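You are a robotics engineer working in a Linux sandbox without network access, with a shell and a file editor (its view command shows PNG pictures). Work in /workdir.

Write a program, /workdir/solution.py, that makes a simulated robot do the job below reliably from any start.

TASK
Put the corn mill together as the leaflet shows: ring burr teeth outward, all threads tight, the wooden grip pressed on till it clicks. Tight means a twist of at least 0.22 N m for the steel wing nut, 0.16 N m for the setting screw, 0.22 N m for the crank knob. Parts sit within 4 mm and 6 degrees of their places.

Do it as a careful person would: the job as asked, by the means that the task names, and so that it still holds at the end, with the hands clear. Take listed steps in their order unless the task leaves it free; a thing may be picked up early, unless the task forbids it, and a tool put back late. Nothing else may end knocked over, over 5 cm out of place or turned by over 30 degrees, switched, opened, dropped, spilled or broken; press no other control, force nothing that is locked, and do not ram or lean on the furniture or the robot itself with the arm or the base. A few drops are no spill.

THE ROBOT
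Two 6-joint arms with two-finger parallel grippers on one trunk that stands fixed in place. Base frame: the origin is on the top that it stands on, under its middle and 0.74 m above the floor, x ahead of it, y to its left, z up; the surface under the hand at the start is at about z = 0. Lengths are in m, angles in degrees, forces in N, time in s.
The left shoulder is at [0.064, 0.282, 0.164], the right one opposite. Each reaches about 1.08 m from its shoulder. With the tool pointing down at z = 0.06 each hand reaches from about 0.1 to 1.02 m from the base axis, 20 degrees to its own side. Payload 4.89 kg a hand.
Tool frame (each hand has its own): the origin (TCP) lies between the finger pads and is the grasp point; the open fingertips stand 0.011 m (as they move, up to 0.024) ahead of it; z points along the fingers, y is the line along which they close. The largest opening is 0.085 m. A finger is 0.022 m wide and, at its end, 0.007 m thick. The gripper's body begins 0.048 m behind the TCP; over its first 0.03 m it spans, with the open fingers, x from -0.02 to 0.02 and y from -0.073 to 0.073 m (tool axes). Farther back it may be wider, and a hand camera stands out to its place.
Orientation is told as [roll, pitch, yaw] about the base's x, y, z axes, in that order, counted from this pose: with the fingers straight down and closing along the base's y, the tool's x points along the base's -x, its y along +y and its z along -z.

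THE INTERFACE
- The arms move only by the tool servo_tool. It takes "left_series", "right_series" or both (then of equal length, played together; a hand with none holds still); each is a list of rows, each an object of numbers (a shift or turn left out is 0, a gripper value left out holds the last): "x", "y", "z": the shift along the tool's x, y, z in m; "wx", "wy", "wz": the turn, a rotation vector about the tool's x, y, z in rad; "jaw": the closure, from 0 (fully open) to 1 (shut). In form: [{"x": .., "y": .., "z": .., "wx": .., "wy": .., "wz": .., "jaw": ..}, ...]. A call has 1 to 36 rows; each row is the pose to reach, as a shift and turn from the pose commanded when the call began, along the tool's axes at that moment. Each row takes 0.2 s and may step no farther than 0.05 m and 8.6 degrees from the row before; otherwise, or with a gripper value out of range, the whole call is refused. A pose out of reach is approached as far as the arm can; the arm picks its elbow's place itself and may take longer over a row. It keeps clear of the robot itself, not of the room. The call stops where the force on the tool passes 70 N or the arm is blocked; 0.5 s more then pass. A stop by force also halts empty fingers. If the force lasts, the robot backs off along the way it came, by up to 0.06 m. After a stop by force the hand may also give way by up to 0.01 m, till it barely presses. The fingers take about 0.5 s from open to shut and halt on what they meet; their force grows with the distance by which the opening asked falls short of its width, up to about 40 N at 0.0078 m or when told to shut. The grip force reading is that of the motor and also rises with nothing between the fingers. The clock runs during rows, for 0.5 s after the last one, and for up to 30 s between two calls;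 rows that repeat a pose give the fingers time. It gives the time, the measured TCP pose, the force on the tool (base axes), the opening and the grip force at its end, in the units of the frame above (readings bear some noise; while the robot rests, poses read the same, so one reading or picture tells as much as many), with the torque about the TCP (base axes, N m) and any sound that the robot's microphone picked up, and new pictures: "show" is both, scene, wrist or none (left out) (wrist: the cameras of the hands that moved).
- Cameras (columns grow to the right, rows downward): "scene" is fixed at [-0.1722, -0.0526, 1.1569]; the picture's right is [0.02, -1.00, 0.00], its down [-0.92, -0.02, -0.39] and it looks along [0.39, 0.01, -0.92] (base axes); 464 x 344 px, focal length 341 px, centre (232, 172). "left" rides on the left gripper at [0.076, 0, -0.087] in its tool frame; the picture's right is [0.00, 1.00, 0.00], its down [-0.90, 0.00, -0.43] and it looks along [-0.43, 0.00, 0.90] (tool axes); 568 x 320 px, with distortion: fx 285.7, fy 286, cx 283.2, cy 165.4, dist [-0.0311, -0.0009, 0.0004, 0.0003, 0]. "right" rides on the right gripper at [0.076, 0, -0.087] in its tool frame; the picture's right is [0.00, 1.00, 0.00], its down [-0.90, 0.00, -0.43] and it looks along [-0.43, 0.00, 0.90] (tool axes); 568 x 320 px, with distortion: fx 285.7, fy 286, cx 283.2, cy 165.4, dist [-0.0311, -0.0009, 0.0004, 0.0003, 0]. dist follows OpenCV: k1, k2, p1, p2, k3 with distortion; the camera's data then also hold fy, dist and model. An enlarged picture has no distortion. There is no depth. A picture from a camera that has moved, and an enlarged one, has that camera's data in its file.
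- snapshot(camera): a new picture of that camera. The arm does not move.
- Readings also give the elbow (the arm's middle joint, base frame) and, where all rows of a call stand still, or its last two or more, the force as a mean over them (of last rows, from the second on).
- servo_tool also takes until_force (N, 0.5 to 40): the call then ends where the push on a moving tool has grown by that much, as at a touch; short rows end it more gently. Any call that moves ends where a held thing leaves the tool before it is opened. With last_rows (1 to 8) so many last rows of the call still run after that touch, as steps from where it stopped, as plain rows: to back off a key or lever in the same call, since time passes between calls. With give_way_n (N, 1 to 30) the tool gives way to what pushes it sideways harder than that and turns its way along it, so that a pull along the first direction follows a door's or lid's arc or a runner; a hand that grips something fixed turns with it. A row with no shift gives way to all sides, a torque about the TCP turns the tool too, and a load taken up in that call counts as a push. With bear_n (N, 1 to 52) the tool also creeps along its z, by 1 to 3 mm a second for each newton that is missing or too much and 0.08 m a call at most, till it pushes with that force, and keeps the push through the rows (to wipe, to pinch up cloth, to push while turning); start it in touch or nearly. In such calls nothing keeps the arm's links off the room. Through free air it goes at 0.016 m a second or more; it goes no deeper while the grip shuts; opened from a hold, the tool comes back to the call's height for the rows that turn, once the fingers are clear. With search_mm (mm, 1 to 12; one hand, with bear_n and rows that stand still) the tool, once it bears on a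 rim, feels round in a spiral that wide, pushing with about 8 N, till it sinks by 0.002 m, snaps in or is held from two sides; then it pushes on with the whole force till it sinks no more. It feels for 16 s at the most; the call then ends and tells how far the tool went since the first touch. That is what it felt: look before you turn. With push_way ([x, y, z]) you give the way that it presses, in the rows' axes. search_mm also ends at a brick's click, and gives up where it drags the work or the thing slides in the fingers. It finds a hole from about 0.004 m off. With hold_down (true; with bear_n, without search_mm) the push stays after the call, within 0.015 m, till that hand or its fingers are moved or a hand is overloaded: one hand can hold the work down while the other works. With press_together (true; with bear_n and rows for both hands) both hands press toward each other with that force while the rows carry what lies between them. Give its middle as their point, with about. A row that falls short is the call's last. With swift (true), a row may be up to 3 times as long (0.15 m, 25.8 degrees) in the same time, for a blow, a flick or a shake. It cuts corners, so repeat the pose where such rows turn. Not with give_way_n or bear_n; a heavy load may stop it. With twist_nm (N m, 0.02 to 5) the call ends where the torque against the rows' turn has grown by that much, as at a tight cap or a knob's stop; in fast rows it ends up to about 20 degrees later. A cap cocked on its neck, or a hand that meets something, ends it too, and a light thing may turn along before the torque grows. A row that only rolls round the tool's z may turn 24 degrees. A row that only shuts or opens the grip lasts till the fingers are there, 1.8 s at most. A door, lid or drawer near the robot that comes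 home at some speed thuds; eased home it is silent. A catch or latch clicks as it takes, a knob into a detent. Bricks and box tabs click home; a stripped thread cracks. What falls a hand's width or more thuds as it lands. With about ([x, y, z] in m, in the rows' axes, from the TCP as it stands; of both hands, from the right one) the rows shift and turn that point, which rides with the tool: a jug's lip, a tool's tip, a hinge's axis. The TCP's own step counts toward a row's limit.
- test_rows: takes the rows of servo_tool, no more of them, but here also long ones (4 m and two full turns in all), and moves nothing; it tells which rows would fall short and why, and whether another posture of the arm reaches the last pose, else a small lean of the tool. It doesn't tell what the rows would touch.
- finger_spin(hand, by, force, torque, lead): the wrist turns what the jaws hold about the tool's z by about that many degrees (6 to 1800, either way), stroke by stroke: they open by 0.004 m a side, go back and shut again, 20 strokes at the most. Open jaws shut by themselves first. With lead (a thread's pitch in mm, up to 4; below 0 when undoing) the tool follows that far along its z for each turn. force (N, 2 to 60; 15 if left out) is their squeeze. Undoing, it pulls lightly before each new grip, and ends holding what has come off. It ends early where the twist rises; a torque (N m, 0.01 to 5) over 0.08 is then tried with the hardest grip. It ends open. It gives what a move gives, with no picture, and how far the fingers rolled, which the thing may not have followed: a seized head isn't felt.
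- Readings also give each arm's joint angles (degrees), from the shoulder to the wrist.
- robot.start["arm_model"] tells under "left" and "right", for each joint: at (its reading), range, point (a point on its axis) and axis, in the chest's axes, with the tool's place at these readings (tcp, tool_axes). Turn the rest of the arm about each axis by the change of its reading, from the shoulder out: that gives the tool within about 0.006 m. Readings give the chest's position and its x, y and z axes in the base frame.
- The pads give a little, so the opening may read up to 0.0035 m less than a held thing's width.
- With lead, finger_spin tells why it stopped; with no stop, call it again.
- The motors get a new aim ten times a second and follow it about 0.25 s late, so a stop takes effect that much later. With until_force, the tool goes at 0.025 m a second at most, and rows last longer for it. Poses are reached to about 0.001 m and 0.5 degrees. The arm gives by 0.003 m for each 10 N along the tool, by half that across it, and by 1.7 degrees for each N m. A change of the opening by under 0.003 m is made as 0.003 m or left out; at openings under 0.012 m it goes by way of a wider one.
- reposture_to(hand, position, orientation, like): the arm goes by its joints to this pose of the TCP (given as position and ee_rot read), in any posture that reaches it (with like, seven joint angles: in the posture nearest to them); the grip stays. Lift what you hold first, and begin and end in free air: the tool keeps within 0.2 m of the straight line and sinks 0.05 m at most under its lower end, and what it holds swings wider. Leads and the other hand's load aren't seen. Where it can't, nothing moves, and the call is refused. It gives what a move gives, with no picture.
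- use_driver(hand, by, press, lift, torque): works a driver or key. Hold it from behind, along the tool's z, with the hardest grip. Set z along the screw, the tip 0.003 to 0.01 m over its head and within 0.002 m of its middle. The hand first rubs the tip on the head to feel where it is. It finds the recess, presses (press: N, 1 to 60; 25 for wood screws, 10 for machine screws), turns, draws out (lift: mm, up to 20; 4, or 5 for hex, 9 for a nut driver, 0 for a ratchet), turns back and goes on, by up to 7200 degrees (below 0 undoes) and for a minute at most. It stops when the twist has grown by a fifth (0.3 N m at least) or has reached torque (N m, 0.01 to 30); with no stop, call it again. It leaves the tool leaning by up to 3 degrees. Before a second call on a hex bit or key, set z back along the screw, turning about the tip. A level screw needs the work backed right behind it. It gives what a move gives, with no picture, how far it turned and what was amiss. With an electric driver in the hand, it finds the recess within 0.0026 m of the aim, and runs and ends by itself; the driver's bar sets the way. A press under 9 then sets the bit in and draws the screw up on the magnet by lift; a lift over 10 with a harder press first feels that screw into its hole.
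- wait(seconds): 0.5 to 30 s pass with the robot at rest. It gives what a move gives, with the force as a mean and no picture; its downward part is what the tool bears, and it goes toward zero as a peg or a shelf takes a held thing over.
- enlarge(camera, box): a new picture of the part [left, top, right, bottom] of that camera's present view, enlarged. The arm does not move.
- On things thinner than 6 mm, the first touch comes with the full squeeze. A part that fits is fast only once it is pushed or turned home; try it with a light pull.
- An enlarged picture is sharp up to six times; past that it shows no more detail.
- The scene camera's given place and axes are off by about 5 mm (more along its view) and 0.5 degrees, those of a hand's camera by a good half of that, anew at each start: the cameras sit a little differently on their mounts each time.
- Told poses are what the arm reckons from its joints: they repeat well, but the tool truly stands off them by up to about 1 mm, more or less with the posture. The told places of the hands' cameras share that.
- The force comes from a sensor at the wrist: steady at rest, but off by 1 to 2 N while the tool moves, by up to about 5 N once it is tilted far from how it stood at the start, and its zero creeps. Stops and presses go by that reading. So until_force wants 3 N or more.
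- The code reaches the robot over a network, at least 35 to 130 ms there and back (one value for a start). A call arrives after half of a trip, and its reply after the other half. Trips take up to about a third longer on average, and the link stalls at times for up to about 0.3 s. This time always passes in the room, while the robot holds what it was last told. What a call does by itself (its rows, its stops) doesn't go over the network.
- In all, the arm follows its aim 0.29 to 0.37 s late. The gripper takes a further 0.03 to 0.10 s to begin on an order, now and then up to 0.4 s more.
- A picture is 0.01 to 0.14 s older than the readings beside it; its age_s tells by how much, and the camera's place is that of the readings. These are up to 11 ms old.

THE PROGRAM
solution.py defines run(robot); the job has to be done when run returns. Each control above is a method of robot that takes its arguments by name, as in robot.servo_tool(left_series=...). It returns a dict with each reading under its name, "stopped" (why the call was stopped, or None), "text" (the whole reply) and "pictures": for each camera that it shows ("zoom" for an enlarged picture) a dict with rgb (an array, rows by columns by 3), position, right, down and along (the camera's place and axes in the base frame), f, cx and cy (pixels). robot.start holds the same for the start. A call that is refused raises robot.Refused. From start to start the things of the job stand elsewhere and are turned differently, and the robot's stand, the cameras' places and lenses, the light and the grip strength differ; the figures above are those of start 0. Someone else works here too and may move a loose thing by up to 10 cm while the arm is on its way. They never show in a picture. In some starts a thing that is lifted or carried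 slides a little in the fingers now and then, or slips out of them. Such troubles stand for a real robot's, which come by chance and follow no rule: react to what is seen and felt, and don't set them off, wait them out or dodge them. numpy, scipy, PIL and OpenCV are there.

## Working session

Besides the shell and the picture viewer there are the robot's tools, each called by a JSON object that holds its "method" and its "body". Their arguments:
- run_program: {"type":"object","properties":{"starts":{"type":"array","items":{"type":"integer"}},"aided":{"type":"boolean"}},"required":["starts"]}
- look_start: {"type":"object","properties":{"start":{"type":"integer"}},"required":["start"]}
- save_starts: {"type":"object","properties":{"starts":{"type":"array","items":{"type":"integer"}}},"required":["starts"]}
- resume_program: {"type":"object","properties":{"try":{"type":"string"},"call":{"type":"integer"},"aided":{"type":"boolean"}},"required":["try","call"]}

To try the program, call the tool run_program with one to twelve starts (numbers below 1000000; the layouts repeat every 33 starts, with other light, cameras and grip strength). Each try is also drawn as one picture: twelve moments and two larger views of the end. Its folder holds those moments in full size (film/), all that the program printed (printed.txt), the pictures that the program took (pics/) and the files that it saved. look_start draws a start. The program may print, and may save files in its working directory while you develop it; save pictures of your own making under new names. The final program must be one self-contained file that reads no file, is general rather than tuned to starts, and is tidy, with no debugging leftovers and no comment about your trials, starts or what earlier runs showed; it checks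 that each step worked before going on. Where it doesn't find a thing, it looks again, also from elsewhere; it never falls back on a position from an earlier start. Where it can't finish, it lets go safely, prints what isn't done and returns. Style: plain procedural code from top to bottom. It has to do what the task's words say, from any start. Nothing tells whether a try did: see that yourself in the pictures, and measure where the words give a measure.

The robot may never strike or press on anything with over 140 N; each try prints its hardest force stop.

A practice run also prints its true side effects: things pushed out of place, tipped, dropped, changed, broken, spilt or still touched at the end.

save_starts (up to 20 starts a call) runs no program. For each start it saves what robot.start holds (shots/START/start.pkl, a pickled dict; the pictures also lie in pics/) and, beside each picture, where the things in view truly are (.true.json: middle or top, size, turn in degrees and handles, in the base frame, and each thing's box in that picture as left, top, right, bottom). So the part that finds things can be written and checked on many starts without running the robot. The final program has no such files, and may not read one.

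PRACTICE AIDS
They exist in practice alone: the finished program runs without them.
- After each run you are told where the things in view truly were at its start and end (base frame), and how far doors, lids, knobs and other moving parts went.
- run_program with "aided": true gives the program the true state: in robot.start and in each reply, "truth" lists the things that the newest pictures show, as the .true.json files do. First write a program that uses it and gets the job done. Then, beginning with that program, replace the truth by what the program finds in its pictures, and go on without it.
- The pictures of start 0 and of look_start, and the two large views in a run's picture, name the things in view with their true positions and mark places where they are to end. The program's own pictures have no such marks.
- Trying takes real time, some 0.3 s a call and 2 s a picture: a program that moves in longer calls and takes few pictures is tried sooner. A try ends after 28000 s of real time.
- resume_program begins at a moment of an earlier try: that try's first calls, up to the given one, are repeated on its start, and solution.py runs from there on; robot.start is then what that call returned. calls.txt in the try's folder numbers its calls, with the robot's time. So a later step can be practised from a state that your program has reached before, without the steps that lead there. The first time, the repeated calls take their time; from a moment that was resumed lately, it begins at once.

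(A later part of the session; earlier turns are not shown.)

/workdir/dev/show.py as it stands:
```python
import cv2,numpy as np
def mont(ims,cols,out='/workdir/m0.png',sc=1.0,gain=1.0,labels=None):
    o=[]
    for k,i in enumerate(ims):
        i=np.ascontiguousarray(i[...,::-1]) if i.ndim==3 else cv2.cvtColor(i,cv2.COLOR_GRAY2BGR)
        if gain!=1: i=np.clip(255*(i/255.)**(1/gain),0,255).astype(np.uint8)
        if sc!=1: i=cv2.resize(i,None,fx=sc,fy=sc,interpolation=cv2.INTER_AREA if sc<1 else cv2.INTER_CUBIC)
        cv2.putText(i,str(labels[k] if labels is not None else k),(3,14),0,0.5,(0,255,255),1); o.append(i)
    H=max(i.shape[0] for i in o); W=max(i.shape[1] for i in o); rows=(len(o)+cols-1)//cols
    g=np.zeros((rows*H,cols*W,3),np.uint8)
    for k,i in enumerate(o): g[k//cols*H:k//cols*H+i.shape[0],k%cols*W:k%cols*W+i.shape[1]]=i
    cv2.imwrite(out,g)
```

```bash
cd /workdir; for s in 0 13 3 5 8 18 7; do echo == $s; ./lg 036_start$s "DONE knob" | grep -E "press|see grip|see crank|lower|TROUBLE|DONE|load grip|push" | head -22; done
```

```text
== 0
820 DONE knob [1.3 1.4] wall 1819 cpu 97 MB 361 robot 1759
824 see crank (-2.30 0.09 -123.13 | 178.05 26.27 0.23) 0.75
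856 load grip (-3.85 -0.06 -0.79 | -0.14 2.53 0.00) 0.82 at (-97.63 -26.91 -211.27 | -179.88 -3.24 -3.56)
862 see crank (-1.68 0.63 -124.01 | 177.59 25.82 -1.57) 0.7
862 load grip (0.46 -0.15 0.10 | -0.29 -0.18 -0.00) 0.83 at (-92.27 -27.93 -186.24 | 179.78 3.19 -0.49)
868 see crank (-1.95 0.69 -124.17 | 177.58 25.84 -1.51) 0.68
868 load grip (-0.36 0.13 0.17 | 0.11 0.08 0.00) 0.85 at (-93.01 -26.31 -185.07 | -179.95 -2.47 0.21)
869 push (-0.05 -0.02 4.31 | -0.11 0.25 14.98) [-0.1 0.8 2.5]
869 lower 16.553864593130825 [np.float64(-16.553864593130825)]
876 press (18.54 0.06 26.34 | 0.21 -0.25 0.41) [ 1.6 3.2 -0.2] 0
877 press (18.25 -1.05 26.44 | 0.18 -0.15 0.30) [ 2.2 3.1 -0.2] 0
878 press (18.00 -0.95 26.61 | -0.08 0.05 0.12) [ 0.7 2.4 -0.4] 0
881 see grip (-97.01 -3.27 -137.72 | 179.91 -0.42 1.08) 0.95
881 TROUBLE the grip does not sit in its place wall 1949 cpu 106 MB 361 robot 1884
887 see grip (-96.44 -2.91 -137.96 | 179.80 -0.42 0.82) 0.86
890 press (18.47 -1.04 26.41 | -0.07 -0.35 0.47) [ 0.9 2.8 -0.2] 0
891 press (18.55 -1.14 26.36 | -0.28 -0.45 0.41) [ 1.1 2.4 -0.7] 0
892 press (18.55 -0.74 26.35 | -0.03 -0.15 -0.05) [ 0.9 2.9 -0.3] 0
895 see grip (-96.25 -3.66 -138.11 | 179.78 -0.42 0.96) 0.89
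895 TROUBLE the grip does not sit in its place wall 1982 cpu 108 MB 361 robot 1914
899 see grip (-96.39 -3.71 -138.07 | 179.84 -0.42 0.90) 0.87
902 press (18.79 -0.24 26.17 | 0.22 -0.25 0.12) [ 2.3 3.2 -0.2] 0
== 13
879 DONE knob [1.9 1.7] wall 1877 cpu 70 MB 310 robot 1665
883 see crank (-1.15 -0.14 -123.67 | -176.82 -28.33 -0.45) 0.84
915 load grip (-0.83 -0.57 -0.97 | -0.34 0.17 -0.00) 0.8 at (-92.40 -28.94 -212.10 | 179.52 5.08 0.27)
921 see crank (-1.58 0.86 -122.15 | 177.14 28.36 2.01) 0.66
921 load grip (0.97 -0.14 -0.64 | 0.77 0.02 0.00) 0.83 at (-90.14 -29.26 -186.68 | -179.03 -5.30 0.19)
922 push (0.26 0.21 1.61 | -0.16 -0.08 14.89) [ 0.8 -1.5 1. ]
922 lower 18.201184276067632 [np.float64(-18.201184276067632)]
929 press (29.90 -0.58 13.65 | 0.24 -0.97 0.35) [-1.1 2.5 -0.3] 0
930 press (30.04 -0.79 14.05 | -0.03 -0.37 0.07) [-1.2 5. 1.1] 0
931 press (29.49 -1.18 14.01 | 0.31 -0.17 -0.02) [-1.9 2.9 1.5] 0
934 see grip (-94.08 -3.40 -139.83 | -179.97 0.29 -1.31) 0.77
934 TROUBLE the grip does not sit in its place wall 2028 cpu 81 MB 310 robot 1802
940 see grip (-96.27 -3.46 -138.39 | 179.77 -0.29 0.76) 0.88
948 press (24.99 -0.21 21.63 | 0.02 -0.47 0.22) [-1.1 3.8 -0.4] 0
949 press (25.34 -0.11 21.53 | -0.18 -0.97 0.22) [-1.1 5.1 -0.3] 0
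950 press (24.91 -0.00 21.42 | 0.18 -0.17 -0.09) [-0.9 2.1 -0.2] 0
953 see grip (-94.12 -3.74 -138.77 | 179.96 -0.31 -1.68) 0.94
953 TROUBLE the grip does not sit in its place wall 2070 cpu 84 MB 310 robot 1844
960 see grip (-96.17 -3.85 -138.36 | 179.74 -0.31 0.61) 0.86
968 press (25.10 -0.30 21.19 | 0.35 -0.47 0.06) [-0.9 4.7 -0.8] 0
969 press (25.18 -0.31 21.40 | -0.02 -0.57 -0.09) [-1.1 5. 0.2] 0
970 press (24.95 -0.10 21.06 | 0.25 -0.27 0.06) [-0.8 1.6 0.1] 0
== 3
661 DONE knob [1.2 0.6] wall 1589 cpu 63 MB 321 robot 1460
666 see crank (-1.78 0.36 -123.69 | -177.35 -28.86 -0.51) 0.77
683 load grip (-1.40 -0.26 0.13 | 0.31 -0.15 -0.00) 0.84 at (-92.74 -29.20 -213.13 | -179.57 -5.39 0.57)
689 see crank (-1.55 0.39 -124.29 | 176.97 28.49 0.93) 0.76
689 load grip (-0.10 -0.24 0.24 | -0.39 -0.09 0.00) 0.86 at (-91.83 -29.61 -187.42 | 179.77 5.40 -0.38)
690 push (0.12 -0.10 1.54 | -0.17 0.03 14.84) [-1.5 -0.6 1.7]
690 lower 18.29223201348998 [np.float64(-18.29223201348998)]
697 press (21.10 -0.25 28.94 | 0.05 -0.63 0.04) [ 0.6 0.3 -2.3] 0
698 press (20.99 -0.55 29.14 | -0.17 -0.43 -0.02) [-0.1 1.6 -2.7] 0
699 press (20.85 -0.65 29.12 | 0.02 0.17 0.27) [ 0.1 0.9 -2.3] 0
702 see grip (-97.06 -3.02 -138.48 | -179.90 0.20 -1.75) 0.96
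702 TROUBLE the grip does not sit in its place wall 1681 cpu 70 MB 321 robot 1554
707 see grip (-96.98 -3.23 -138.24 | -179.78 0.20 -1.35) 0.94
708 TROUBLE the left arm has no room where it has to go wall 1689 cpu 71 MB 321 robot 1566
711 see grip (-97.87 -2.95 -138.24 | -179.76 0.20 -1.79) 0.94
712 TROUBLE the left arm has no room where it has to go wall 1693 cpu 72 MB 321 robot 1570
715 see grip (-97.86 -2.95 -138.25 | -179.72 0.20 -1.91) 0.95
716 TROUBLE the left arm has no room where it has to go wall 1697 cpu 73 MB 321 robot 1576
719 see grip (-97.70 -2.97 -138.22 | -179.76 0.20 -1.66) 0.95
720 TROUBLE the left arm has no room where it has to go wall 1702 cpu 74 MB 321 robot 1581
723 see grip (-97.63 -2.99 -138.24 | -179.74 0.20 -1.76) 0.95
724 TROUBLE the left arm has no room where it has to go wall 1706 cpu 75 MB 321 robot 1586
== 5
773 DONE knob [1.2 0.9] wall 1848 cpu 72 MB 324 robot 1710
777 see crank (-1.26 0.30 -123.62 | -177.91 -25.44 -0.61) 0.79
793 load grip (-2.32 2.13 -1.10 | 1.85 -0.97 0.02) 0.64 at (-95.32 -28.39 -211.52 | -177.84 -1.97 1.46)
799 see crank (-2.14 0.37 -124.49 | 177.58 23.86 -0.91) 0.76
799 load grip (-0.03 -0.65 -0.09 | -0.50 0.23 0.00) 0.66 at (-92.74 -25.59 -187.48 | 179.25 2.17 0.57)
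805 see crank (-2.24 0.38 -124.51 | 177.70 24.00 -1.22) 0.76
805 load grip (-0.05 -0.03 0.12 | -0.35 -0.05 0.00) 0.67 at (-93.92 -25.26 -186.14 | -179.97 -0.37 0.23)
806 push (-0.62 -0.04 2.76 | 0.09 0.27 15.13) [-1.3 0.2 3.4]
806 lower 15.377573723692818 [np.float64(-15.377573723692818)]
813 press (19.39 -1.13 26.57 | 0.10 -0.35 0.14) [1.8 5.6 0.8] 0
814 press (18.99 -0.43 26.87 | 0.14 -0.15 -0.03) [ 2. 4.8 -0.1] 0
815 press (18.86 0.07 26.86 | 0.30 -0.25 0.14) [ 2. 4.6 -0.9] 0
818 see grip (-96.36 -1.35 -137.53 | -179.68 -0.09 -0.84) 0.75
818 DONE grip [2.5 0.6] wall 1954 cpu 81 MB 324 robot 1806
844 push (-0.13 -0.26 0.37 | 0.11 0.17 44.95) [ 1. 0.6 -2.7]
848 DONE hopper [0.7 0.6] wall 2013 cpu 85 MB 457 robot 1868
== 8
724 DONE knob [1.8 1. ] wall 1747 cpu 69 MB 323 robot 1609
730 see crank (-1.95 0.39 -123.18 | 177.60 26.05 0.81) 0.81
773 load grip (-3.17 0.75 -0.52 | 0.07 1.82 -0.00) 0.8 at (-95.75 -28.32 -212.22 | -179.78 -2.70 -2.49)
779 see crank (-0.32 0.04 -123.67 | -178.08 -25.55 -1.35) 0.81
779 load grip (1.64 -0.78 -1.01 | -0.29 -0.90 -0.00) 0.81 at (-91.51 -25.66 -185.90 | 179.52 2.81 -1.12)
785 see crank (-1.91 0.14 -124.99 | -177.90 -26.21 -4.85) 0.8
785 load grip (-1.82 0.33 0.92 | -0.06 0.44 0.00) 0.77 at (-93.02 -27.03 -188.81 | -179.95 -2.25 -0.53)
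791 see crank (-1.53 0.13 -124.58 | -177.66 -26.19 -3.13) 0.81
791 load grip (0.02 -0.12 -0.05 | -0.01 0.50 0.00) 0.77 at (-92.18 -27.09 -193.00 | 179.96 2.82 0.36)
792 push (-0.74 -0.23 -1.44 | -0.01 0.13 15.16) [-2.5 -0.2 4.3]
792 lower 16.767863635272413 [np.float64(-16.767863635272413)]
799 press (34.78 0.06 16.11 | -0.22 -0.68 -0.18) [ 0.5 4.1 -0.5] 0
800 press (34.65 0.04 15.93 | 0.00 -0.38 -0.00) [ 0.1 5.3 -2.2] 0
801 press (34.23 0.08 15.62 | -0.14 -0.28 0.09) [ 0. 3.9 -1.9] 0
804 see grip (-94.48 -0.43 -139.01 | 179.41 -0.24 0.75) 0.94
804 DONE grip [3. 0.8] wall 1914 cpu 79 MB 323 robot 1782
829 push (-0.17 -0.95 0.05 | -0.03 -0.06 -104.94) [ 0.2 -1.3 -2.8]
833 DONE hopper [0.7 0.2] wall 1967 cpu 83 MB 323 robot 1834
== 18
952 DONE knob [1.1 1.1] wall 2233 cpu 86 MB 328 robot 2038
957 see crank (-0.91 0.01 -124.10 | -176.40 -32.45 -0.20) 0.83
974 load grip (0.09 -1.33 0.70 | -0.19 0.27 0.00) 0.88 at (-89.97 -32.33 -213.75 | 179.66 9.20 0.58)
980 see crank (-1.81 0.83 -124.89 | 176.70 32.50 0.07) 0.64
980 load grip (0.07 0.16 0.21 | -0.02 0.20 -0.00) 0.87 at (-89.67 -33.24 -187.96 | 179.75 9.04 0.29)
981 push (-0.02 0.34 1.89 | -0.09 0.17 15.18) [-0.3 -1.1 1.1]
981 lower 20.846279172554233 [np.float64(-20.846279172554233)]
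988 press (20.79 -0.52 28.44 | 0.27 0.01 0.44) [ 0.2 1.4 -1.2] 0
989 press (20.68 -0.22 28.64 | 0.31 -0.19 -0.08) [ 0.7 1.9 -1. ] 0
990 press (20.70 -0.22 28.50 | 0.13 0.01 -0.02) [-0.2 1.7 -1.2] 0
993 see grip (-96.91 -2.87 -138.32 | 179.87 -0.09 1.80) 0.94
993 TROUBLE the grip does not sit in its place wall 2326 cpu 94 MB 328 robot 2134
999 see grip (-96.19 -2.57 -137.95 | 179.64 -0.09 0.43) 0.87
1002 press (20.24 -0.22 28.70 | -0.24 -0.29 0.10) [ 0. 1.9 -1.5] 0
1003 press (20.40 -0.62 28.59 | -0.44 -0.29 0.10) [ 0.6 1.5 -1.2] 0
1004 press (20.24 -1.22 28.71 | -0.21 0.21 0.50) [-0.6 1.4 -1.4] 0
1007 see grip (-96.54 -3.70 -137.93 | 179.80 -0.09 0.63) 0.92
1007 TROUBLE the grip does not sit in its place wall 2354 cpu 96 MB 328 robot 2163
1011 see grip (-96.42 -3.64 -137.84 | 179.74 -0.09 0.51) 0.89
1014 press (19.81 -0.72 29.13 | 0.23 -0.29 -0.02) [ 0.6 2.3 -1.3] 0
1015 press (20.19 -1.12 28.99 | 0.03 -0.59 -0.02) [ 0.4 3. -1.4] 0
1016 press (20.05 -1.12 28.96 | -0.05 -0.09 -0.25) [-0.1 2. -1.6] 0
== 7
1660 DONE knob [1.9 1. ] wall 3581 cpu 360 MB 364 robot 3883
1665 see crank (-1.01 -0.02 -123.83 | -177.53 -28.46 -0.25) 0.8
1682 load grip (-1.27 0.79 1.04 | 0.15 -0.01 -0.00) 0.85 at (-92.25 -31.39 -213.61 | -179.42 -4.71 -0.28)
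1688 see crank (-0.64 0.21 -123.61 | -177.75 -28.24 -0.19) 0.75
1688 load grip (1.70 -0.90 -0.98 | -0.17 -0.51 0.00) 0.84 at (-88.98 -28.54 -186.04 | 179.82 4.41 -1.16)
1689 push (0.28 0.62 1.24 | -0.18 -0.17 15.14) [-0.3 -0.5 1.4]
1689 lower 18.054996649622975 [np.float64(-18.054996649622975)]
1696 press (20.07 -0.53 27.93 | 0.03 -0.21 0.05) [-1.1 2.7 2.3] 0
1697 press (19.87 -1.53 28.34 | -0.15 -0.41 0.11) [-1.2 5.6 3.5] 0
1698 press (19.78 -1.23 28.03 | 0.14 -0.01 -0.24) [-0.5 2.6 1.8] 0
1701 see grip (-96.91 -4.35 -137.96 | 179.79 -0.30 1.03) 0.95
1701 TROUBLE the grip does not sit in its place wall 3674 cpu 367 MB 364 robot 3975
1706 see grip (-96.08 -3.94 -137.92 | 179.48 -0.30 0.20) 0.85
1707 TROUBLE the left arm has no room where it has to go wall 3683 cpu 368 MB 364 robot 3987
1710 see grip (-96.15 -3.89 -137.98 | 179.44 -0.30 0.37) 0.84
1711 TROUBLE the left arm has no room where it has to go wall 3688 cpu 369 MB 364 robot 3992
1714 see grip (-96.10 -3.86 -137.99 | 179.47 -0.30 0.32) 0.85
1715 TROUBLE the left arm has no room where it has to go wall 3692 cpu 371 MB 364 robot 3997
1718 see grip (-96.22 -3.94 -137.97 | 179.49 -0.30 0.36) 0.86
1719 TROUBLE the left arm has no room where it has to go wall 3698 cpu 372 MB 364 robot 4002
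1722 see grip (-95.85 -3.87 -137.99 | 179.43 -0.30 -0.05) 0.83
1723 TROUBLE the left arm has no room where it has to go wall 3702 cpu 373 MB 364 robot 4007
```

```bash
cd /workdir; ls runs/036_start0; grep -n -i "click" runs/036_start*/calls.txt runs/036_start*/log.txt runs/036_start*/printed.txt | head -30; sed -n '865,882p' runs/036_start0/calls.txt | cut -c1-400; cat dev/lib.py | head -120
```

```text
calls.txt
film
film.png
log.txt
pics
printed.txt
snaps.pkl
solution.py
views2.pkl
865 1848.0 s servo_tool
866 1849.1 s servo_tool
867 1849.2 s enlarge
868 1849.3 s enlarge
869 1855.5 s servo_tool
870 1858.4 s servo_tool
871 1859.8 s servo_tool
872 1862.5 s servo_tool
873 1864.2 s servo_tool
874 1868.5 s servo_tool
875 1871.6 s servo_tool
876 1877.8 s servo_tool
877 1880.0 s servo_tool
878 1881.7 s servo_tool
879 1884.0 s servo_tool
880 1884.0 s enlarge
881 1884.2 s enlarge
882 1887.0 s servo_tool
"""dev: loads the source pieces into one namespace"""
import glob,os,pickle
for _f in sorted(glob.glob('/workdir/dev/s[0-9]*_*.py')): exec(compile(open(_f).read(),_f,'exec'),globals())
from show import mont
np.set_printoptions(precision=4,suppress=True,linewidth=200)
def old_views(name):
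    M={h:{'error':np.eye(4)} for h in HANDS}; out=[]
    for v in pickle.load(open(f'/workdir/data/{name}.pkl','rb')):
        T=frame(v['position'],v['along'],v['right']); tool=shift(*v['tool'][0]); tool[:3,:3]=v['tool'][1]
        out.append(dict(rgb=v['rgb'],told=T,f=v['f'],centre=np.array([v['cx'],v['cy']])-0.5,mount=M[v['hand']],maps={},fingers=[],tag=v['tag'],hand=v['hand'],tool=tool,truth=v['truth']))
    return out,M
def overlay(view,things,others=(),sc=1,gain=1.3):
    im=np.clip(255*(view['rgb']/255.)**(1/gain),0,255).astype(np.uint8)
    im=cv2.resize(im,None,fx=sc,fy=sc,interpolation=cv2.INTER_CUBIC)
    for k,(shape,pose) in enumerate(things):
        _,px,_=visible_edges(view,shape,pose,list(others)+[t for j,t in enumerate(things) if j!=k])
        for u in (px+0.5)*sc-0.5:
            x,y=int(round(u[0])),int(round(u[1])); im[y:y+1+(sc>1),x:x+1+(sc>1)]=(0,0,255) if k%2==0 else (255,0,255)
    return im
def geofit(views,make,g,pose,play,mounts=(),fixed=(),others=(),widths=(2,1.5,1,0.7,0.5,0.4,0.3,0.3),prior=2.0):
    g=dict(g); names=[n for n in g if n not in fixed]
    play=np.r_[play,[3,3,3,.4,.4,.4]*len(mounts)]
    stiff=np.r_[(np.maximum(play,1e-4)*np.resize([MM]*3+[np.pi/180]*3,len(play)))**-2,np.ones(len(names))/prior**2]
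    for width in widths:
        terms=[]
        for v in views:
            eye=camera_pose(v)[:3,3]; ps=pixel_size(v,pose[:3,3]); sp=2.5*ps; le=apply(inverse(pose),eye); shape=make(**g)
            P,D=edge_points(shape,le,sp); W=apply(pose,P); px=project(v,W)
            keep=in_picture(v,px)&~hidden(W,eye,[(shape,pose),*others,*v['fingers']])
            if keep.sum()<3: continue
            al=unit(project(v,apply(pose,P+1e-4*D))-px); nr=(al[:,::-1]*[1,-1])[keep]; px=px[keep]
            sl=[project(v,apply(n,P[keep])) for n in small_motions(pose)]
            for m in mounts: sl+=[project(v,W[keep],n) if m is v['mount'] else px for n in small_motions(camera_pose(v))]
            for n in names:
                for e in (1e-5,-1e-5):
                    P2,_=edge_points(make(**{**g,n:g[n]+e}),le,sp)
                    if len(P2)==len(P) and np.abs(P2-P).max()<1e-6: break
                else: P2=P
                sl.append(px+(project(v,apply(pose,P2[keep]))-px)*np.sign(e))
            J=((np.array(sl)-px)*nr).sum(2).T/1e-5; spread=max(width*MM/ps,0.8)
            terms.append((J,spread,*edge_candidates(v,px,nr,2*spread)))
        step=np.zeros(len(stiff))
        for _ in range(8):
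            A=np.diag(stiff); b=0*stiff; res=[]
            for J,spread,off,w in terms:
                w=w*np.exp(-0.5*((off-(J@step)[:,None])/spread)**2); tot=w.sum(1); tg=(w*off).sum(1)/(tot+1e-9); tr=tot/(tot+.15)/(2*spread)**2
                A+=J.T@(J*tr[:,None]); b+=J.T@(tr*tg); res.append(round(float((tot/(tot+.15)*1.15).mean()),2))
            step=np.linalg.solve(A,b)
        pose=pose@from_steps(step[:6])
        for i,m in enumerate(mounts): m['error']=m['error']@from_steps(step[6+6*i:12+6*i])
        for n,d in zip(names,step[len(play):]): g[n]+=d
    print({n:round(float(x),2) for n,x in g.items()}); print('found',res,'at',pose[:3,3],'x',pose[:3,0],'z',pose[:3,2])
    for m in mounts: s=to_steps(m['error']); print('mount',np.round(s[:3]*1000,2),np.round(np.degrees(s[3:]),3))
    return g,pose
SHORT={'ring burr':'ring','mill auger':'auger','hub burr':'hub','mill yoke':'yoke','corn mill crank':'crank','corn hopper':'hopper','setting screw':'screw','crank knob':'knob','leaflet':'leaflet','steel wing nut':'nut','crank grip':'grip','screw block':'block'}
LOG=[]; LIVE=[]; TRUTH={}; NCALL=[0]
_picture=picture; _call=call
class Spy:
    def __init__(s,robot): s.r=robot; s.start=robot.start; s.Refused=robot.Refused
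    def __getattr__(s,control): return lambda **k: spied(s.r,control,**k)
def spied(robot,control,**k):
    if time.time()-T0>LIMIT[0]: raise RuntimeError('dev time limit')
    r=getattr(robot,control)(**k); NCALL[0]+=1
    ex=[l for l in r['text'].split('\n') if not l.startswith(('left_','right_','chest','time_s','stops so far')) and 'joints allow' not in l and 'times; it has' not in l and 'as much as was asked' not in l and 'torque grew' not in l]
    if ex: log('  call',NCALL[0],control,{a:b for a,b in k.items() if not isinstance(b,list)},ex)
    return r
import time; T0=time.time(); LIMIT=[4200]
def log(*a):
    if 'robot' not in state: return print(*a) if os.environ.get('V') else None
    if a[0] in('DONE','TROUBLE','found'): a=(*a,f"wall {time.time()-T0:.0f} cpu {time.process_time():.0f} MB {__import__('resource').getrusage(0).ru_maxrss//1024} robot {state['readings'].get('time_s',0):.0f}")
    with open('log.txt','a') as f: print(f"[{NCALL[0]} {state['readings'].get('time_s',0):.0f}s]",*a,file=f)
def picture(hand,target,radius):
    v=_picture(hand,target,radius); v['id']=NCALL[0]
    tr=state['readings'].get('truth'); v['truth']=tr
    for t in tr or []: TRUTH[(SHORT.get(t['name'],t['name']),tuple(t['centre']))]=t
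    LIVE.append((v,{'hand':hand,'error':v['mount']['error'].copy(),'things':dict(state['things']),'held':dict(state['held']),'fitted':set(state['fitted']),'tool':tool_pose(hand),'joints':{h:joints(h) for h in HANDS}}))
    dump(2)
    return v
def dump(keep=0):
    while len(LIVE)>keep:
        v,ex=LIVE.pop(0)
        with open('views2.pkl','ab') as f: pickle.dump({**{k:x for k,x in v.items() if k not in('maps','mount','rgb')},'png':cv2.imencode('.png',v['rgb'])[1],**ex},f)
def load(path,fresh=False):
    M={h:{'error':np.eye(4)} for h in HANDS}
    if '/' not in path:
        L=[]; T={}
        with open(f'/workdir/runs/{path}/views2.pkl','rb') as f:
            while f.peek(1): L.append(pickle.load(f))
    else: L,T=pickle.load(open(path,'rb'))
    for v in L: v.update(rgb=cv2.imdecode(v['png'],1),maps={},mount=M[v['hand']] if fresh else {'error':v['error']})
    return L,T,M
def edit(f,*pairs):
    s=open('/workdir/dev/'+f).read()
    for a,b in pairs:
        assert s.count(a)>=1,(f,a); s=s.replace(a,b)
    open('/workdir/dev/'+f,'w').write(s)
def swap(f,start,end,new):
    s=open('/workdir/dev/'+f).read(); a=s.index(start); b=s.index(end,a+1) if end else len(s); open('/workdir/dev/'+f,'w').write(s[:a]+new+s[b:])
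def mm(T):
    s=to_steps(T); return f"({s[0]*1e3:.2f} {s[1]*1e3:.2f} {s[2]*1e3:.2f} | {np.degrees(s[3]):.2f} {np.degrees(s[4]):.2f} {np.degrees(s[5]):.2f})"
MID={'auger':(0,0,27.7),'grip':(0,0,35.5),'screw':(0,0,-4),'crank':(-46.5,0,30),'ring':(0,0,4.6),'hub':(0,0,14.5),'yoke':(0,0,9.5),'nut':(0,0,9),'knob':(0,0,10),'hopper':(0,0,45),'block':(0,0,18),'leaflet':(0,0,133)}
def check_things():
    out=[]
    for n in THINGS[1:]:
        if n not in state['things']: out.append(n+' MISSING'); continue
        k=kind_of(n); c=apply(state['things'][n],np.array(MID[k])*MM)
        e=min([length(c[:2]-t['centre'][:2])*1e3 for (kk,_),t in TRUTH.items() if kk==k],default=-1); out.append(f'{k[:3]} {e:.0f}')
    log('found',' '.join(out))
log_things=check_things
def save(tag):
    """checkpoint: resume at the logged call number"""
    call('wait',seconds=0.5)
    for m in state['mounts'].values():
        for v in m['views']: v['maps']={}
    os.makedirs('/workdir/data/ck',exist_ok=True)
    pickle.dump(({k:x for k,x in state.items() if k!='robot'},NCALL[0]),open(f"/workdir/data/ck/{tag}.pkl",'wb')); log('CHECKPOINT',tag,os.getcwd(),NCALL[0])
def restore(robot,tag):
    s,NCALL[0]=pickle.load(open(f'/workdir/data/ck/{tag}.pkl','rb')); state.update(s,robot=robot); state['readings'].update(robot.start); warnings.filterwarnings('ignore')
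    log('resumed',[mm(inverse(aim(h))@tool_pose(h)) for h in HANDS])
def truth_in_mill(*kinds):
```

```bash
cd /workdir; grep -l -i "click" runs/*/log.txt runs/*/printed.txt runs/*/calls.txt 2>/dev/null
```

```text
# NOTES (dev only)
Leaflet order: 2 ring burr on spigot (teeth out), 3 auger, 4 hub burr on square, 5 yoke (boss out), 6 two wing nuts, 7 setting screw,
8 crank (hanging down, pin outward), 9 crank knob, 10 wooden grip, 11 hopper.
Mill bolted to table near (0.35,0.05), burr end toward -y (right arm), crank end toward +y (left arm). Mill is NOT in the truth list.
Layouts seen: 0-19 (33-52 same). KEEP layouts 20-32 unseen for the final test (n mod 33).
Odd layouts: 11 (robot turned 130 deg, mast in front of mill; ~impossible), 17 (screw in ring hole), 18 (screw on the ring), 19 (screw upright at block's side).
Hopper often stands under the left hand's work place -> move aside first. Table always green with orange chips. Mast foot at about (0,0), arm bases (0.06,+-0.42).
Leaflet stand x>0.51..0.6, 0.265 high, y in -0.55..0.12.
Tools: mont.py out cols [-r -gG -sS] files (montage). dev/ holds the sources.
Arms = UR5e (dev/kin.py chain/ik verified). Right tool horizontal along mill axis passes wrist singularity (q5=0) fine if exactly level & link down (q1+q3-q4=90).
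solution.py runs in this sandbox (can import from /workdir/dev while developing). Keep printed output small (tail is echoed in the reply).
A row that falls short (self-collision/reach) gives NO 'stopped'; commanded pose = where it got. Resync aim from readings. Poses reached with ~0.4mm/0.15deg noise per move. Elbow >157 deg is limited.
```

```bash
cd /workdir; ./lg 036_start0 "869 " | head -30 | cut -c1-400; grep -h -o -E "\[('[^]]*)\]$" runs/036_start*/log.txt | sed -E 's/[-0-9.]+/N/g' | sort | uniq -c | sort -rn | head -30 | cut -c1-300; sed -n 120,200p dev/lib.py
```

```text
869 push (-0.05 -0.02 4.31 | -0.11 0.25 14.98) [-0.1 0.8 2.5]
869 lower 16.553864593130825 [np.float64(-16.553864593130825)]
876 call 876 servo_tool {'until_force': 25} ['heard: snap']
876 press (18.54 0.06 26.34 | 0.21 -0.25 0.41) [ 1.6 3.2 -0.2] 0
877 press (18.25 -1.05 26.44 | 0.18 -0.15 0.30) [ 2.2 3.1 -0.2] 0
878 press (18.00 -0.95 26.61 | -0.08 0.05 0.12) [ 0.7 2.4 -0.4] 0
881 see grip (-97.01 -3.27 -137.72 | 179.91 -0.42 1.08) 0.95
881 truth grip [ -95.4 -2.8 -173.9] -179.0 90
881 TROUBLE the grip does not sit in its place wall 1949 cpu 106 MB 361 robot 1884
887 see grip (-96.44 -2.91 -137.96 | 179.80 -0.42 0.82) 0.86
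887 truth grip [ -95.4 -2.8 -173.9] -179.0 90
890 press (18.47 -1.04 26.41 | -0.07 -0.35 0.47) [ 0.9 2.8 -0.2] 0
891 press (18.55 -1.14 26.36 | -0.28 -0.45 0.41) [ 1.1 2.4 -0.7] 0
892 press (18.55 -0.74 26.35 | -0.03 -0.15 -0.05) [ 0.9 2.9 -0.3] 0
895 see grip (-96.25 -3.66 -138.11 | 179.78 -0.42 0.96) 0.89
895 truth grip [ -95.4 -3.8 -173.9] -179.0 90
895 TROUBLE the grip does not sit in its place wall 1982 cpu 108 MB 361 robot 1914
899 see grip (-96.39 -3.71 -138.07 | 179.84 -0.42 0.90) 0.87
899 truth grip [ -95.4 -3.8 -173.9] -179.0 90
902 press (18.79 -0.24 26.17 | 0.22 -0.25 0.12) [ 2.3 3.2 -0.2] 0
903 press (18.84 -0.75 25.90 | -0.08 -0.35 0.12) [2. 2.8 0. ] 0
904 press (18.85 -1.15 25.91 | 0.09 -0.05 0.01) [0.8 2.8 0.2] 0
907 see grip (-96.23 -4.76 -138.05 | 179.87 -0.42 0.39) 0.91
907 truth grip [ -95.4 -4.8 -173.9] -179.0 90
907 TROUBLE the grip does not sit in its place wall 2010 cpu 110 MB 361 robot 1936
911 see grip (-96.51 -5.12 -137.98 | 179.87 -0.42 0.95) 0.9
911 truth grip [ -95.4 -4.8 -173.9] -179.0 90
914 press (18.98 -0.45 25.92 | -0.26 -0.15 0.18) [ 1.7 2.9 -0.4] 0
915 press (18.98 -0.75 25.93 | 0.11 -0.05 0.07) [1.3 2.8 0. ] 0
916 press (18.92 -0.05 25.83 | -0.03 0.15 -0.05) [ 2. 2.7 -0.1] 0
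      7 ['stopped in row N (right hand): the held thing left the tool; the commanded pose is now the measured one']
      7 ['heard: snap']
      4 ['stopped in row N (left hand): the held thing left the tool; the commanded pose is now the measured one']
      3 ['the left upper arm leant on something, up to N N']
      2 ['heard: thud', 'stopped in row N (left hand): the held thing left the tool; the commanded pose is now the measured one']
      1 ['heard: thud', 'stopped in row N (right hand): the held thing left the tool; the commanded pose is now the measured one']
def truth_in_mill(*kinds):
    for t in state['readings'].get('truth') or []:
        if SHORT[t['name']] in kinds: log('   truth',SHORT[t['name']],np.round(apply(inverse(state['things']['mill']),t['centre'])*1e3,1),t['yaw'],t['tilt'])
def log_truth(name):
    for t in state['readings'].get('truth') or []:
        if SHORT[t['name']]==kind_of(name): log('   truth',name,t['centre'],t['yaw'],t['tilt'])
def spy(h,target,r=0.08,*kinds):
    v=picture(h,target,r); truth_in_mill(*kinds); return v
SNAPS=[]
def snap(tag=''):
    SNAPS.append((tag,NCALL[0],pickle.dumps({**{k:x for k,x in state.items() if k not in('robot','mounts','lenses','readings')},'readings':{k:x for k,x in state['readings'].items() if k!='pictures'}})))
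    pickle.dump(SNAPS,open('snaps.pkl','wb'))
def unsnap(run,i=-1):
    S=pickle.load(open(f'/workdir/runs/{run}/snaps.pkl','rb')); state.update(pickle.loads(S[i][2])); warnings.filterwarnings('ignore'); return [s[:2] for s in S]
_init=Trouble.__init__
def _ti(self,*a):
    _init(self,*a)
    if 'robot' in state: snap(str(a[0]))
Trouble.__init__=_ti
def why(hand,angles,opening=None,load='held'):
    opening=opening_of(hand) if opening is None else opening; load=state['held'][hand] if load=='held' else load
    tools,arm=arm_frames(hand,angles); end=placed_balls(tools,np.vstack([hand_balls(opening),load_balls(load)])); moving=np.concatenate([arm[:,2:],end],1)
    r={'self1':ball_gaps(moving[:,16:],arm[:,:12])[0]-.015,'self2':ball_gaps(end,arm[:,12:17])[0]-.015,'mast':ball_gaps(moving,MAST)[0]-.015,'floor':(moving[...,2]-moving[...,3]).min(),
       'other':ball_gaps(moving[0],all_balls(other(hand),joints(other(hand)),opening_of(other(hand))))-.035}
    for n in state['things']: r[n]=room_around(moving[:,2:],[m for m in state['things'] if m!=n])[0]
    r['under']=10*room_around(arm[:,2:4]+[0,0,0,.02])[0]
    return ' '.join(f'{k} {v*1e3:.0f}' for k,v in sorted(r.items(),key=lambda kv:kv[1])[:3])

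_see_part=see_part; _see_load=see_load
def see_part(name,*a,**k):
    r=_see_part(name,*a,**k); truth_in_mill(kind_of(name)); return r
def see_load(hand,*a):
    truth_in_mill(kind_of(state['held'][hand][0])); return _see_load(hand,*a)
_run=run
def run(robot):
    import traceback
    try: _run(Spy(robot))
    except Exception: log('CRASH',traceback.format_exc())
    finally: dump()
def print(*a,**k):
    import builtins
    if 'robot' not in state or 'file' in k: builtins.print(*a,**k)
```

```bash
cd /workdir; grep -h -H "leant" runs/036_start*/log.txt | cut -c1-300; grep -H "leant" runs/03[345]*/log.txt | cut -c1-250 | head; ./lg 036_start17 "DONE nut 1" | tail -40 | cut -c1-250
```

```text
runs/036_start13/log.txt:[589 1022s]   call 589 servo_tool {} ['the left upper arm leant on something, up to 8 N']
runs/036_start13/log.txt:[592 1027s]   call 592 servo_tool {} ['the left upper arm leant on something, up to 7 N']
runs/036_start13/log.txt:[601 1045s]   call 601 servo_tool {} ['the left upper arm leant on something, up to 4 N']
336 DONE nut 1 [0.9 3.2] wall 718 cpu 46 MB 320 robot 729
341 close nut 2 (0.94 -0.01 -0.03 | 0.16 -0.04 -1.40) 0.62 [ 23.4 25.5 0. 95.1 102.3 84.2 16.5]
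348 closed nut 2 right 0.0 0.034 (-0.23 -0.22 0.06 | 0.27 0.26 0.23) [-0.1 1.2 -0.9] tool [-0.34 -0.03 -0.94]
354 candidate nut 2 0.43 [0.4595 0.0268 0.0107]
361 made out nut 2 0.3 [0.4605 0.0271 0.0003] up 0 -108 alt (0.07, 119)
361 truth nut 2 [0.46, 0.027, 0.009] 94.0 0
375 candidate nut 2 0.2 [ 0.1337 -0.1991 0.006 ]
382 made out nut 2 0.04 [ 0.136 -0.1842 0.0073] up 93 108 alt (0.04, 118)
382 truth nut 2 [0.46, 0.027, 0.009] 94.0 0
385 gone nut 2
385 note nut 2 0.21 [0.4473 0.2035 0.0064] -0.01
385 candidate hopper 0.76 [0.4277 0.0803 0.0463]
392 made out hopper 0.79 [0.428 0.0802 0.0005] up 0 166 alt None
392 truth hopper [0.428, 0.08, 0.045] 115.0 0
392 aside hopper left up [-0. 0. 1.] to [0. 0. 1.] 337
395 close hopper (0.35 -1.04 -0.02 | -0.62 -0.39 -0.00) 0.92 [ 20.3 3.6 0. 114.2 118.3 90.3 -9.4]
402 closed hopper left 0.0029 0.0038 (-0.10 0.02 -0.79 | 0.22 -0.21 0.23) [0.8 0.6 0.5] tool [ 0.01 -0.01 -1. ]
405 set down hopper [0.5603 0.1994 0.0018] 0.0017 [ 0.9 -0.3 -0.4]
407 CRASH Traceback (most recent call last):
 File "/workdir/dev/lib.py", line 156, in run
 try: _run(Spy(robot))
 ~~~~^^^^^^^^^^^^
 File "/workdir/dev/s7_steps.py", line 538, in run
 fit_part(to_do[0])
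 ~~~~~~~~^^^^^^^^^^
 File "/workdir/dev/s7_steps.py", line 519, in fit_part
 put_on(name)
 ~~~~~~^^^^^^
 File "/workdir/dev/s7_steps.py", line 272, in put_on
 fetch(name, hand)
 ~~~~~^^^^^^^^^^^^
 File "/workdir/dev/s7_steps.py", line 260, in fetch
 holds += [hold for hold in spare_holds(name) if hold["pose"][2, 2] < 0.49]
 ~~~~~~~~~~~^^^^^^
 File "/workdir/dev/s6_hand.py", line 85, in spare_holds
 kind, pose, holds = kind_of(name), state["things"][name], []
 ~~~~~~~~~~~~~~~^^^^^^
KeyError: 'nut 2'
```

```bash
cd /workdir; ./lg 036_start16 "DONE nut 2" | head -70 | cut -c1-200
```

```text
430 DONE nut 2 [0.9 0.4] wall 910 cpu 49 MB 325 robot 961
435 close screw (-2.40 -0.00 -0.27 | -0.10 2.09 0.13) 0.58 [ 14.1 -3.8 0. 136.3 133.4 89.6 -75.9]
442 closed screw right 0.0388 0.04 (-0.39 0.30 -0.16 | -0.22 -0.11 -0.21) [0.4 0.7 0. ] tool [ 0. -0. -1.]
448 truth screw [ -2. -0.5 129.1] 5.0 90
448 load screw (-1.29 1.14 -0.34 | -1.54 -1.41 13.98) 0.75 at (0.11 1.09 132.01 | -2.23 0.27 -76.19)
454 see yoke (2.24 -0.92 48.87 | -2.50 0.03 -179.89) 0.81
454 truth yoke [-0.2 -1. 59.8] 151.0 90
454 truth screw [ -3.1 -1.6 100.1] 7.0 91
454 load screw (0.45 -0.44 -1.96 | -2.02 1.59 0.69) 0.6 at (-1.23 -1.05 100.34 | -0.32 3.33 -89.20)
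460 see yoke (1.09 -0.76 50.34 | -2.10 -0.07 -179.97) 0.82
460 truth yoke [-0.2 -1. 59.8] 151.0 90
460 truth screw [ 1.9 -0.6 99.9] 5.0 94
460 load screw (-0.51 -0.48 1.86 | 1.94 -0.95 1.55) 0.66 at (2.64 0.28 102.37 | 0.72 -2.11 -88.58)
461 push (-0.01 -0.28 8.80 | 0.35 -0.02 90.30) [-0.3 0.1 0.3]
465 see screw (1.30 -0.16 75.50 | -0.15 -0.35 -88.35) 0.75
465 truth screw [-0.2 -1.6 72.9] 6.0 90
465 turning screw 1 0
474 twists [-0.03 -0.02 -0.02] [-1.3 0.7 2.6]
476 stroke 0 0.0167 [ -1.3 -12.7 -4.2] [-0.61 -0.09 -0.16]
479 stroke 1 0.0167 [ 0.5 -5.3 -4.5] [-0.55 -0.08 -0.18]
482 stroke 2 0.0163 [ 6.2 -1.6 -6. ] [-0.48 -0.09 -0.26]
485 stroke 3 0.0163 [ 4. -5. -5.9] [-0.52 -0.07 -0.22]
488 stroke 4 0.0163 [ 0. -4.1 -4.8] [-0.41 -0.08 -0.18]
491 stroke 5 0.0163 [ 1.9 -8.7 -4. ] [-0.54 -0.09 -0.23]
494 stroke 6 0.0163 [ 2.2 -6.2 -6.2] [-0.51 -0.08 -0.16]
497 stroke 7 0.0163 [ 1.6 -10.9 -6.6] [-0.6 -0.07 -0.14]
500 stroke 8 0.0163 [ 1.1 -12.3 -7.6] [-0.65 -0.1 -0.16]
503 stroke 9 0.0163 [-0.7 -6.8 -8.2] [-0.6 -0.1 -0.1]
506 stroke 10 0.0163 [-0.7 -7.3 -6.7] [-0.57 -0.11 -0.18]
509 stroke 11 0.0163 [ 0.1 -3.3 -3.7] [-0.4 -0.08 -0.21]
512 stroke 12 0.016 [ 1.5 -6.7 -5.7] [-0.51 -0.2 -0.16]
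515 stroke 13 0.0148 [-2. -3.9 2.4] [-0.29 -0.03 -0.17]
515 stop 13 -69 0.0148
519 twists [0.14 0.13 0.09] [ 0.9 -14.4 -5.8]
519 twist -66 0.14 0.0148
523 twists [0.28 0.23 0.3 ] [ -1.8 -14.7 0.7]
523 twist -63 0.3 0.0148
527 see screw (-1.59 -0.74 70.19 | 0.81 0.87 89.73) 0.81
527 truth screw [-0.2 -1.3 65.8] 6.0 90
527 TROUBLE the screw does not sit in its place wall 1127 cpu 55 MB 325 robot 1181
532 see screw (-0.70 -1.72 69.97 | -0.50 2.07 90.58) 0.68
532 truth screw [-0.2 -1.3 65.8] 6.0 90
534 see screw (-0.72 -1.75 69.86 | -0.79 2.17 90.40) 0.69
534 truth screw [-0.2 -1.3 65.8] 6.0 90
534 turning screw 1 0
542 twists [-0.03 -0.03 -0.03] [-1.5 1.1 3. ]
544 stroke 0 0.0156 [-2.7 -6. 0.6] [-0.56 -0.01 -0.15]
547 stroke 1 0.0148 [-1.8 -0.3 2.8] [-0.33 -0.11 -0.16]
547 stop 1 -64 0.0148
551 twists [0.7 0.69 0.69] [ 1.2 -10.4 -4.2]
551 twist -61 0.72 0.0148
555 see screw (-1.45 -0.68 70.33 | 0.69 0.42 89.66) 0.79
555 truth screw [-0.2 -1.3 65.8] 6.0 90
555 TROUBLE the screw does not sit in its place wall 1168 cpu 61 MB 325 robot 1230
560 see screw (-0.65 -1.76 69.84 | -0.32 1.82 90.29) 0.67
560 truth screw [-0.2 -1.3 65.8] 6.0 90
562 see screw (-0.77 -1.47 69.86 | -0.07 1.43 90.16) 0.69
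562 truth screw [-0.2 -1.3 65.8] 6.0 90
562 turning screw 1 0
570 twists [-0. 0. 0.] [-0.9 0.6 2.5]
572 stroke 0 0.0156 [-1.6 1.2 2.5] [-0.34 -0.13 -0.08]
572 stop 0 -63 0.0156
576 twists [0.67 0.63 0.66] [-1.2 -7.4 -6.3]
576 twist -60 0.66 0.0156
580 see screw (-1.91 -0.71 69.62 | 0.55 0.38 89.69) 0.8
580 truth screw [-0.2 -1.3 65.8] 6.0 90
580 TROUBLE the screw does not sit in its place wall 1204 cpu 66 MB 325 robot 1274
585 see screw (-0.37 -1.44 70.56 | 0.81 1.03 89.79) 0.78
585 truth screw [-0.2 -1.3 65.8] 6.0 90
587 see screw (-0.36 -1.41 70.51 | 0.71 0.84 89.80) 0.78
```

```bash
cd /workdir; for s in 0 3 5 7 8 13 16 18 19; do echo == $s; grep -B3 -E "DONE (screw|yoke|knob|nut 2|crank)" runs/036_start$s/log.txt | grep -E "see|truth" | sed -E 's/  */ /g; s/^\[[0-9]+ [0-9]+s\]//' | cut -c1-100; done 2>&1 | head -120; grep -h "truth screw" runs/03[34]*/log.txt | tail -5
```

```text
== 0
 see yoke (-1.82 -0.51 51.21 | 0.77 0.60 179.74) 0.87
 truth yoke [-1. -0.1 60.3] 91.0 90
 see nut 2 (0.50 62.06 58.59 | -0.49 -0.82 54.80) 0.63
 truth nut [ 0.3 63.1 67.2] 1.0 90
 see screw (-1.21 -0.55 68.82 | 0.68 0.35 90.70) 0.84
 truth screw [-1. 0. 65.3] 1.0 90
 see crank (-1.29 -0.66 -124.91 | -179.72 -2.35 -0.36) 0.79
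 truth crank [ -47.5 -0.6 -154.9] 178.0 90
 see knob (0.29 0.08 -137.37 | -38.95 -174.36 -0.84) 0.66
 truth knob [ 2.5 2.2 -147.8] -179.0 90
== 3
 see yoke (-1.45 -0.28 50.98 | 1.15 0.44 179.69) 0.9
 truth yoke [-0.7 -0.4 61.2] 90.0 90
 see nut 2 (0.88 61.64 58.41 | -0.15 -0.79 59.23) 0.66
 truth nut [ 0.4 61.6 68.3] -180.0 90
 truth nut [ 0.1 -62.4 68.2] 0.0 90
 see screw (-0.94 -0.24 69.57 | 0.07 0.55 89.26) 0.83
 truth screw [-0.7 -0.4 66.2] 0.0 90
 see crank (-1.32 -0.49 -123.94 | 179.76 -1.49 0.35) 0.81
 truth crank [ -47.6 -0.1 -153.8] 5.0 90
 see knob (-0.41 0.16 -137.76 | 83.15 159.60 0.87) 0.74
 truth knob [ -1.6 -3.2 -146.8] 0.0 90
== 5
 see yoke (-0.90 -0.04 50.70 | 1.99 -0.31 179.84) 0.89
 truth yoke [-0.4 -0.1 59.9] 89.0 90
 see nut 2 (-0.84 62.35 59.03 | -0.58 -0.25 58.06) 0.7
 truth nut [ 0.5 61.7 67.5] 179.0 90
 see screw (-1.72 -0.46 69.80 | -0.34 -0.17 90.44) 0.84
 truth screw [-0.4 -0.2 64.9] -1.0 90
 see crank (-0.92 0.05 -123.77 | -179.91 1.57 -0.32) 0.81
 truth crank [ -47.6 1.7 -154.1] -2.0 90
 see knob (-0.00 0.02 -137.33 | -101.23 -148.42 1.39) 0.71
 truth knob [ -1.6 -1.4 -148.2] -1.0 90
== 7
 see yoke (-1.45 -0.71 50.98 | 2.54 0.18 179.93) 0.91
 truth yoke [-0.8 0.4 60.4] 91.0 90
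 see nut 2 (-0.20 61.97 58.85 | -0.40 -0.64 52.63) 0.71
 truth nut [ 0.5 63.5 67.1] 1.0 90
 truth nut [ 0. -60.5 67.6] 1.0 90
 see screw (-1.71 -0.79 69.78 | 0.78 0.23 89.15) 0.83
 truth screw [-0.8 0.5 66.4] 1.0 90
 see crank (-1.27 -0.08 -124.18 | 179.64 -3.91 0.40) 0.85
 truth crank [ -47.7 2.1 -153.7] 1.0 90
 see knob (-0.30 -0.10 -137.34 | -78.28 -161.31 -1.12) 0.64
 truth knob [ -2.7 3. -147.7] -179.0 90
== 8
 see yoke (-1.61 0.06 50.93 | 2.16 0.25 179.97) 0.9
 truth yoke [-1.5 0.1 60. ] 97.0 90
 see nut 2 (-0.41 61.78 58.54 | -0.02 -3.02 -114.82) 0.64
 truth nut [-0.3 62.3 66.7] 7.0 90
 see screw (-2.53 -0.00 69.06 | 0.41 0.85 89.56) 0.79
 truth screw [-1.5 -0.2 66.1] 7.0 90
 see crank (-0.95 -0.67 -123.85 | 179.74 0.73 0.71) 0.82
 truth crank [ -47.4 -2.2 -154.4] -166.0 90
 see knob (-0.37 0.19 -137.43 | 80.99 160.41 1.42) 0.67
 truth knob [ -1.5 -3.6 -148. ] 7.0 90
== 13
 see yoke (-1.47 0.20 50.44 | 1.22 -0.38 179.82) 0.9
 truth yoke [-1.4 -0.1 59. ] 89.0 90
 see nut 2 (0.19 61.92 58.48 | 1.65 -1.43 -71.38) 0.73
 truth nut [-0.2 61.7 66.4] 179.0 90
 see screw (-1.93 -0.36 69.38 | -0.35 0.23 -71.20) 0.81
 truth screw [-1.4 -0.2 64. ] -1.0 90
 see crank (-1.29 -0.34 -124.17 | -179.77 1.27 -0.50) 0.81
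 truth crank [ -47.8 0.6 -155.1] -6.0 90
 see knob (-0.43 -0.24 -137.50 | -74.60 -162.88 -2.38) 0.62
 truth knob [ -2.8 2.3 -149. ] 179.0 90
== 16
 see yoke (-1.17 -0.73 50.37 | 2.62 0.66 179.89) 0.9
 truth yoke [-0.2 -1. 59.8] 96.0 90
 see nut 2 (-0.36 61.83 59.02 | -0.44 -0.13 59.01) 0.67
 truth nut [ 0.6 61.3 68.1] -174.0 90
== 18
 see yoke (-1.26 -0.61 50.91 | 1.69 0.25 179.88) 0.91
 truth yoke [-1.1 -1.1 60.7] -90.0 90
 see nut 2 (-0.39 61.87 58.78 | -0.50 -0.46 55.76) 0.71
 truth nut [ -0.1 -62. 68.1] -180.0 90
 truth nut [-0. 62. 67.3] -180.0 90
 see screw (-1.38 -0.68 69.67 | 0.01 0.39 89.87) 0.85
 truth screw [-1.1 -1. 65.7] 0.0 90
 see crank (-0.97 -0.33 -123.58 | 179.52 -2.00 0.47) 0.84
 truth crank [ -48.1 -0.4 -153.3] -1.0 90
 see knob (-0.24 -0.02 -137.68 | -177.47 -22.72 0.57) 0.69
 truth knob [ 1.9 0.6 -147.3] -179.0 90
== 19
 see yoke (-1.37 -0.19 50.86 | 1.09 0.18 179.87) 0.92
 truth yoke [-1.1 -0.3 59.9] -86.0 90
 see nut 2 (-0.25 62.07 58.78 | 0.21 -0.67 55.69) 0.7
 truth nut [ -0.3 -61.9 67.7] 4.0 90
 truth nut [ 0.1 62.3 67.1] 4.0 90
 see screw (-1.98 -0.36 69.31 | 0.96 0.76 89.42) 0.82
 truth screw [-1.1 0.1 65.9] -176.0 90
 see crank (-1.06 -0.11 -124.00 | -179.67 -5.01 -0.49) 0.86
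 truth crank [ -47.8 -2.2 -154.4] -175.0 90
[484 1098s]    truth screw [-0.6 -1.3 65.8] 2.0 90
[509 1109s]    truth screw [ -0.6   0.1 129.5] 4.0 91
[515 1116s]    truth screw [-2.5 -0.4 99.4] 5.0 91
[520 1125s]    truth screw [-1.4 -0.7 72.4] 5.0 90
[590 1293s]    truth screw [-1.4 -0.3 65.3] 5.0 90
```

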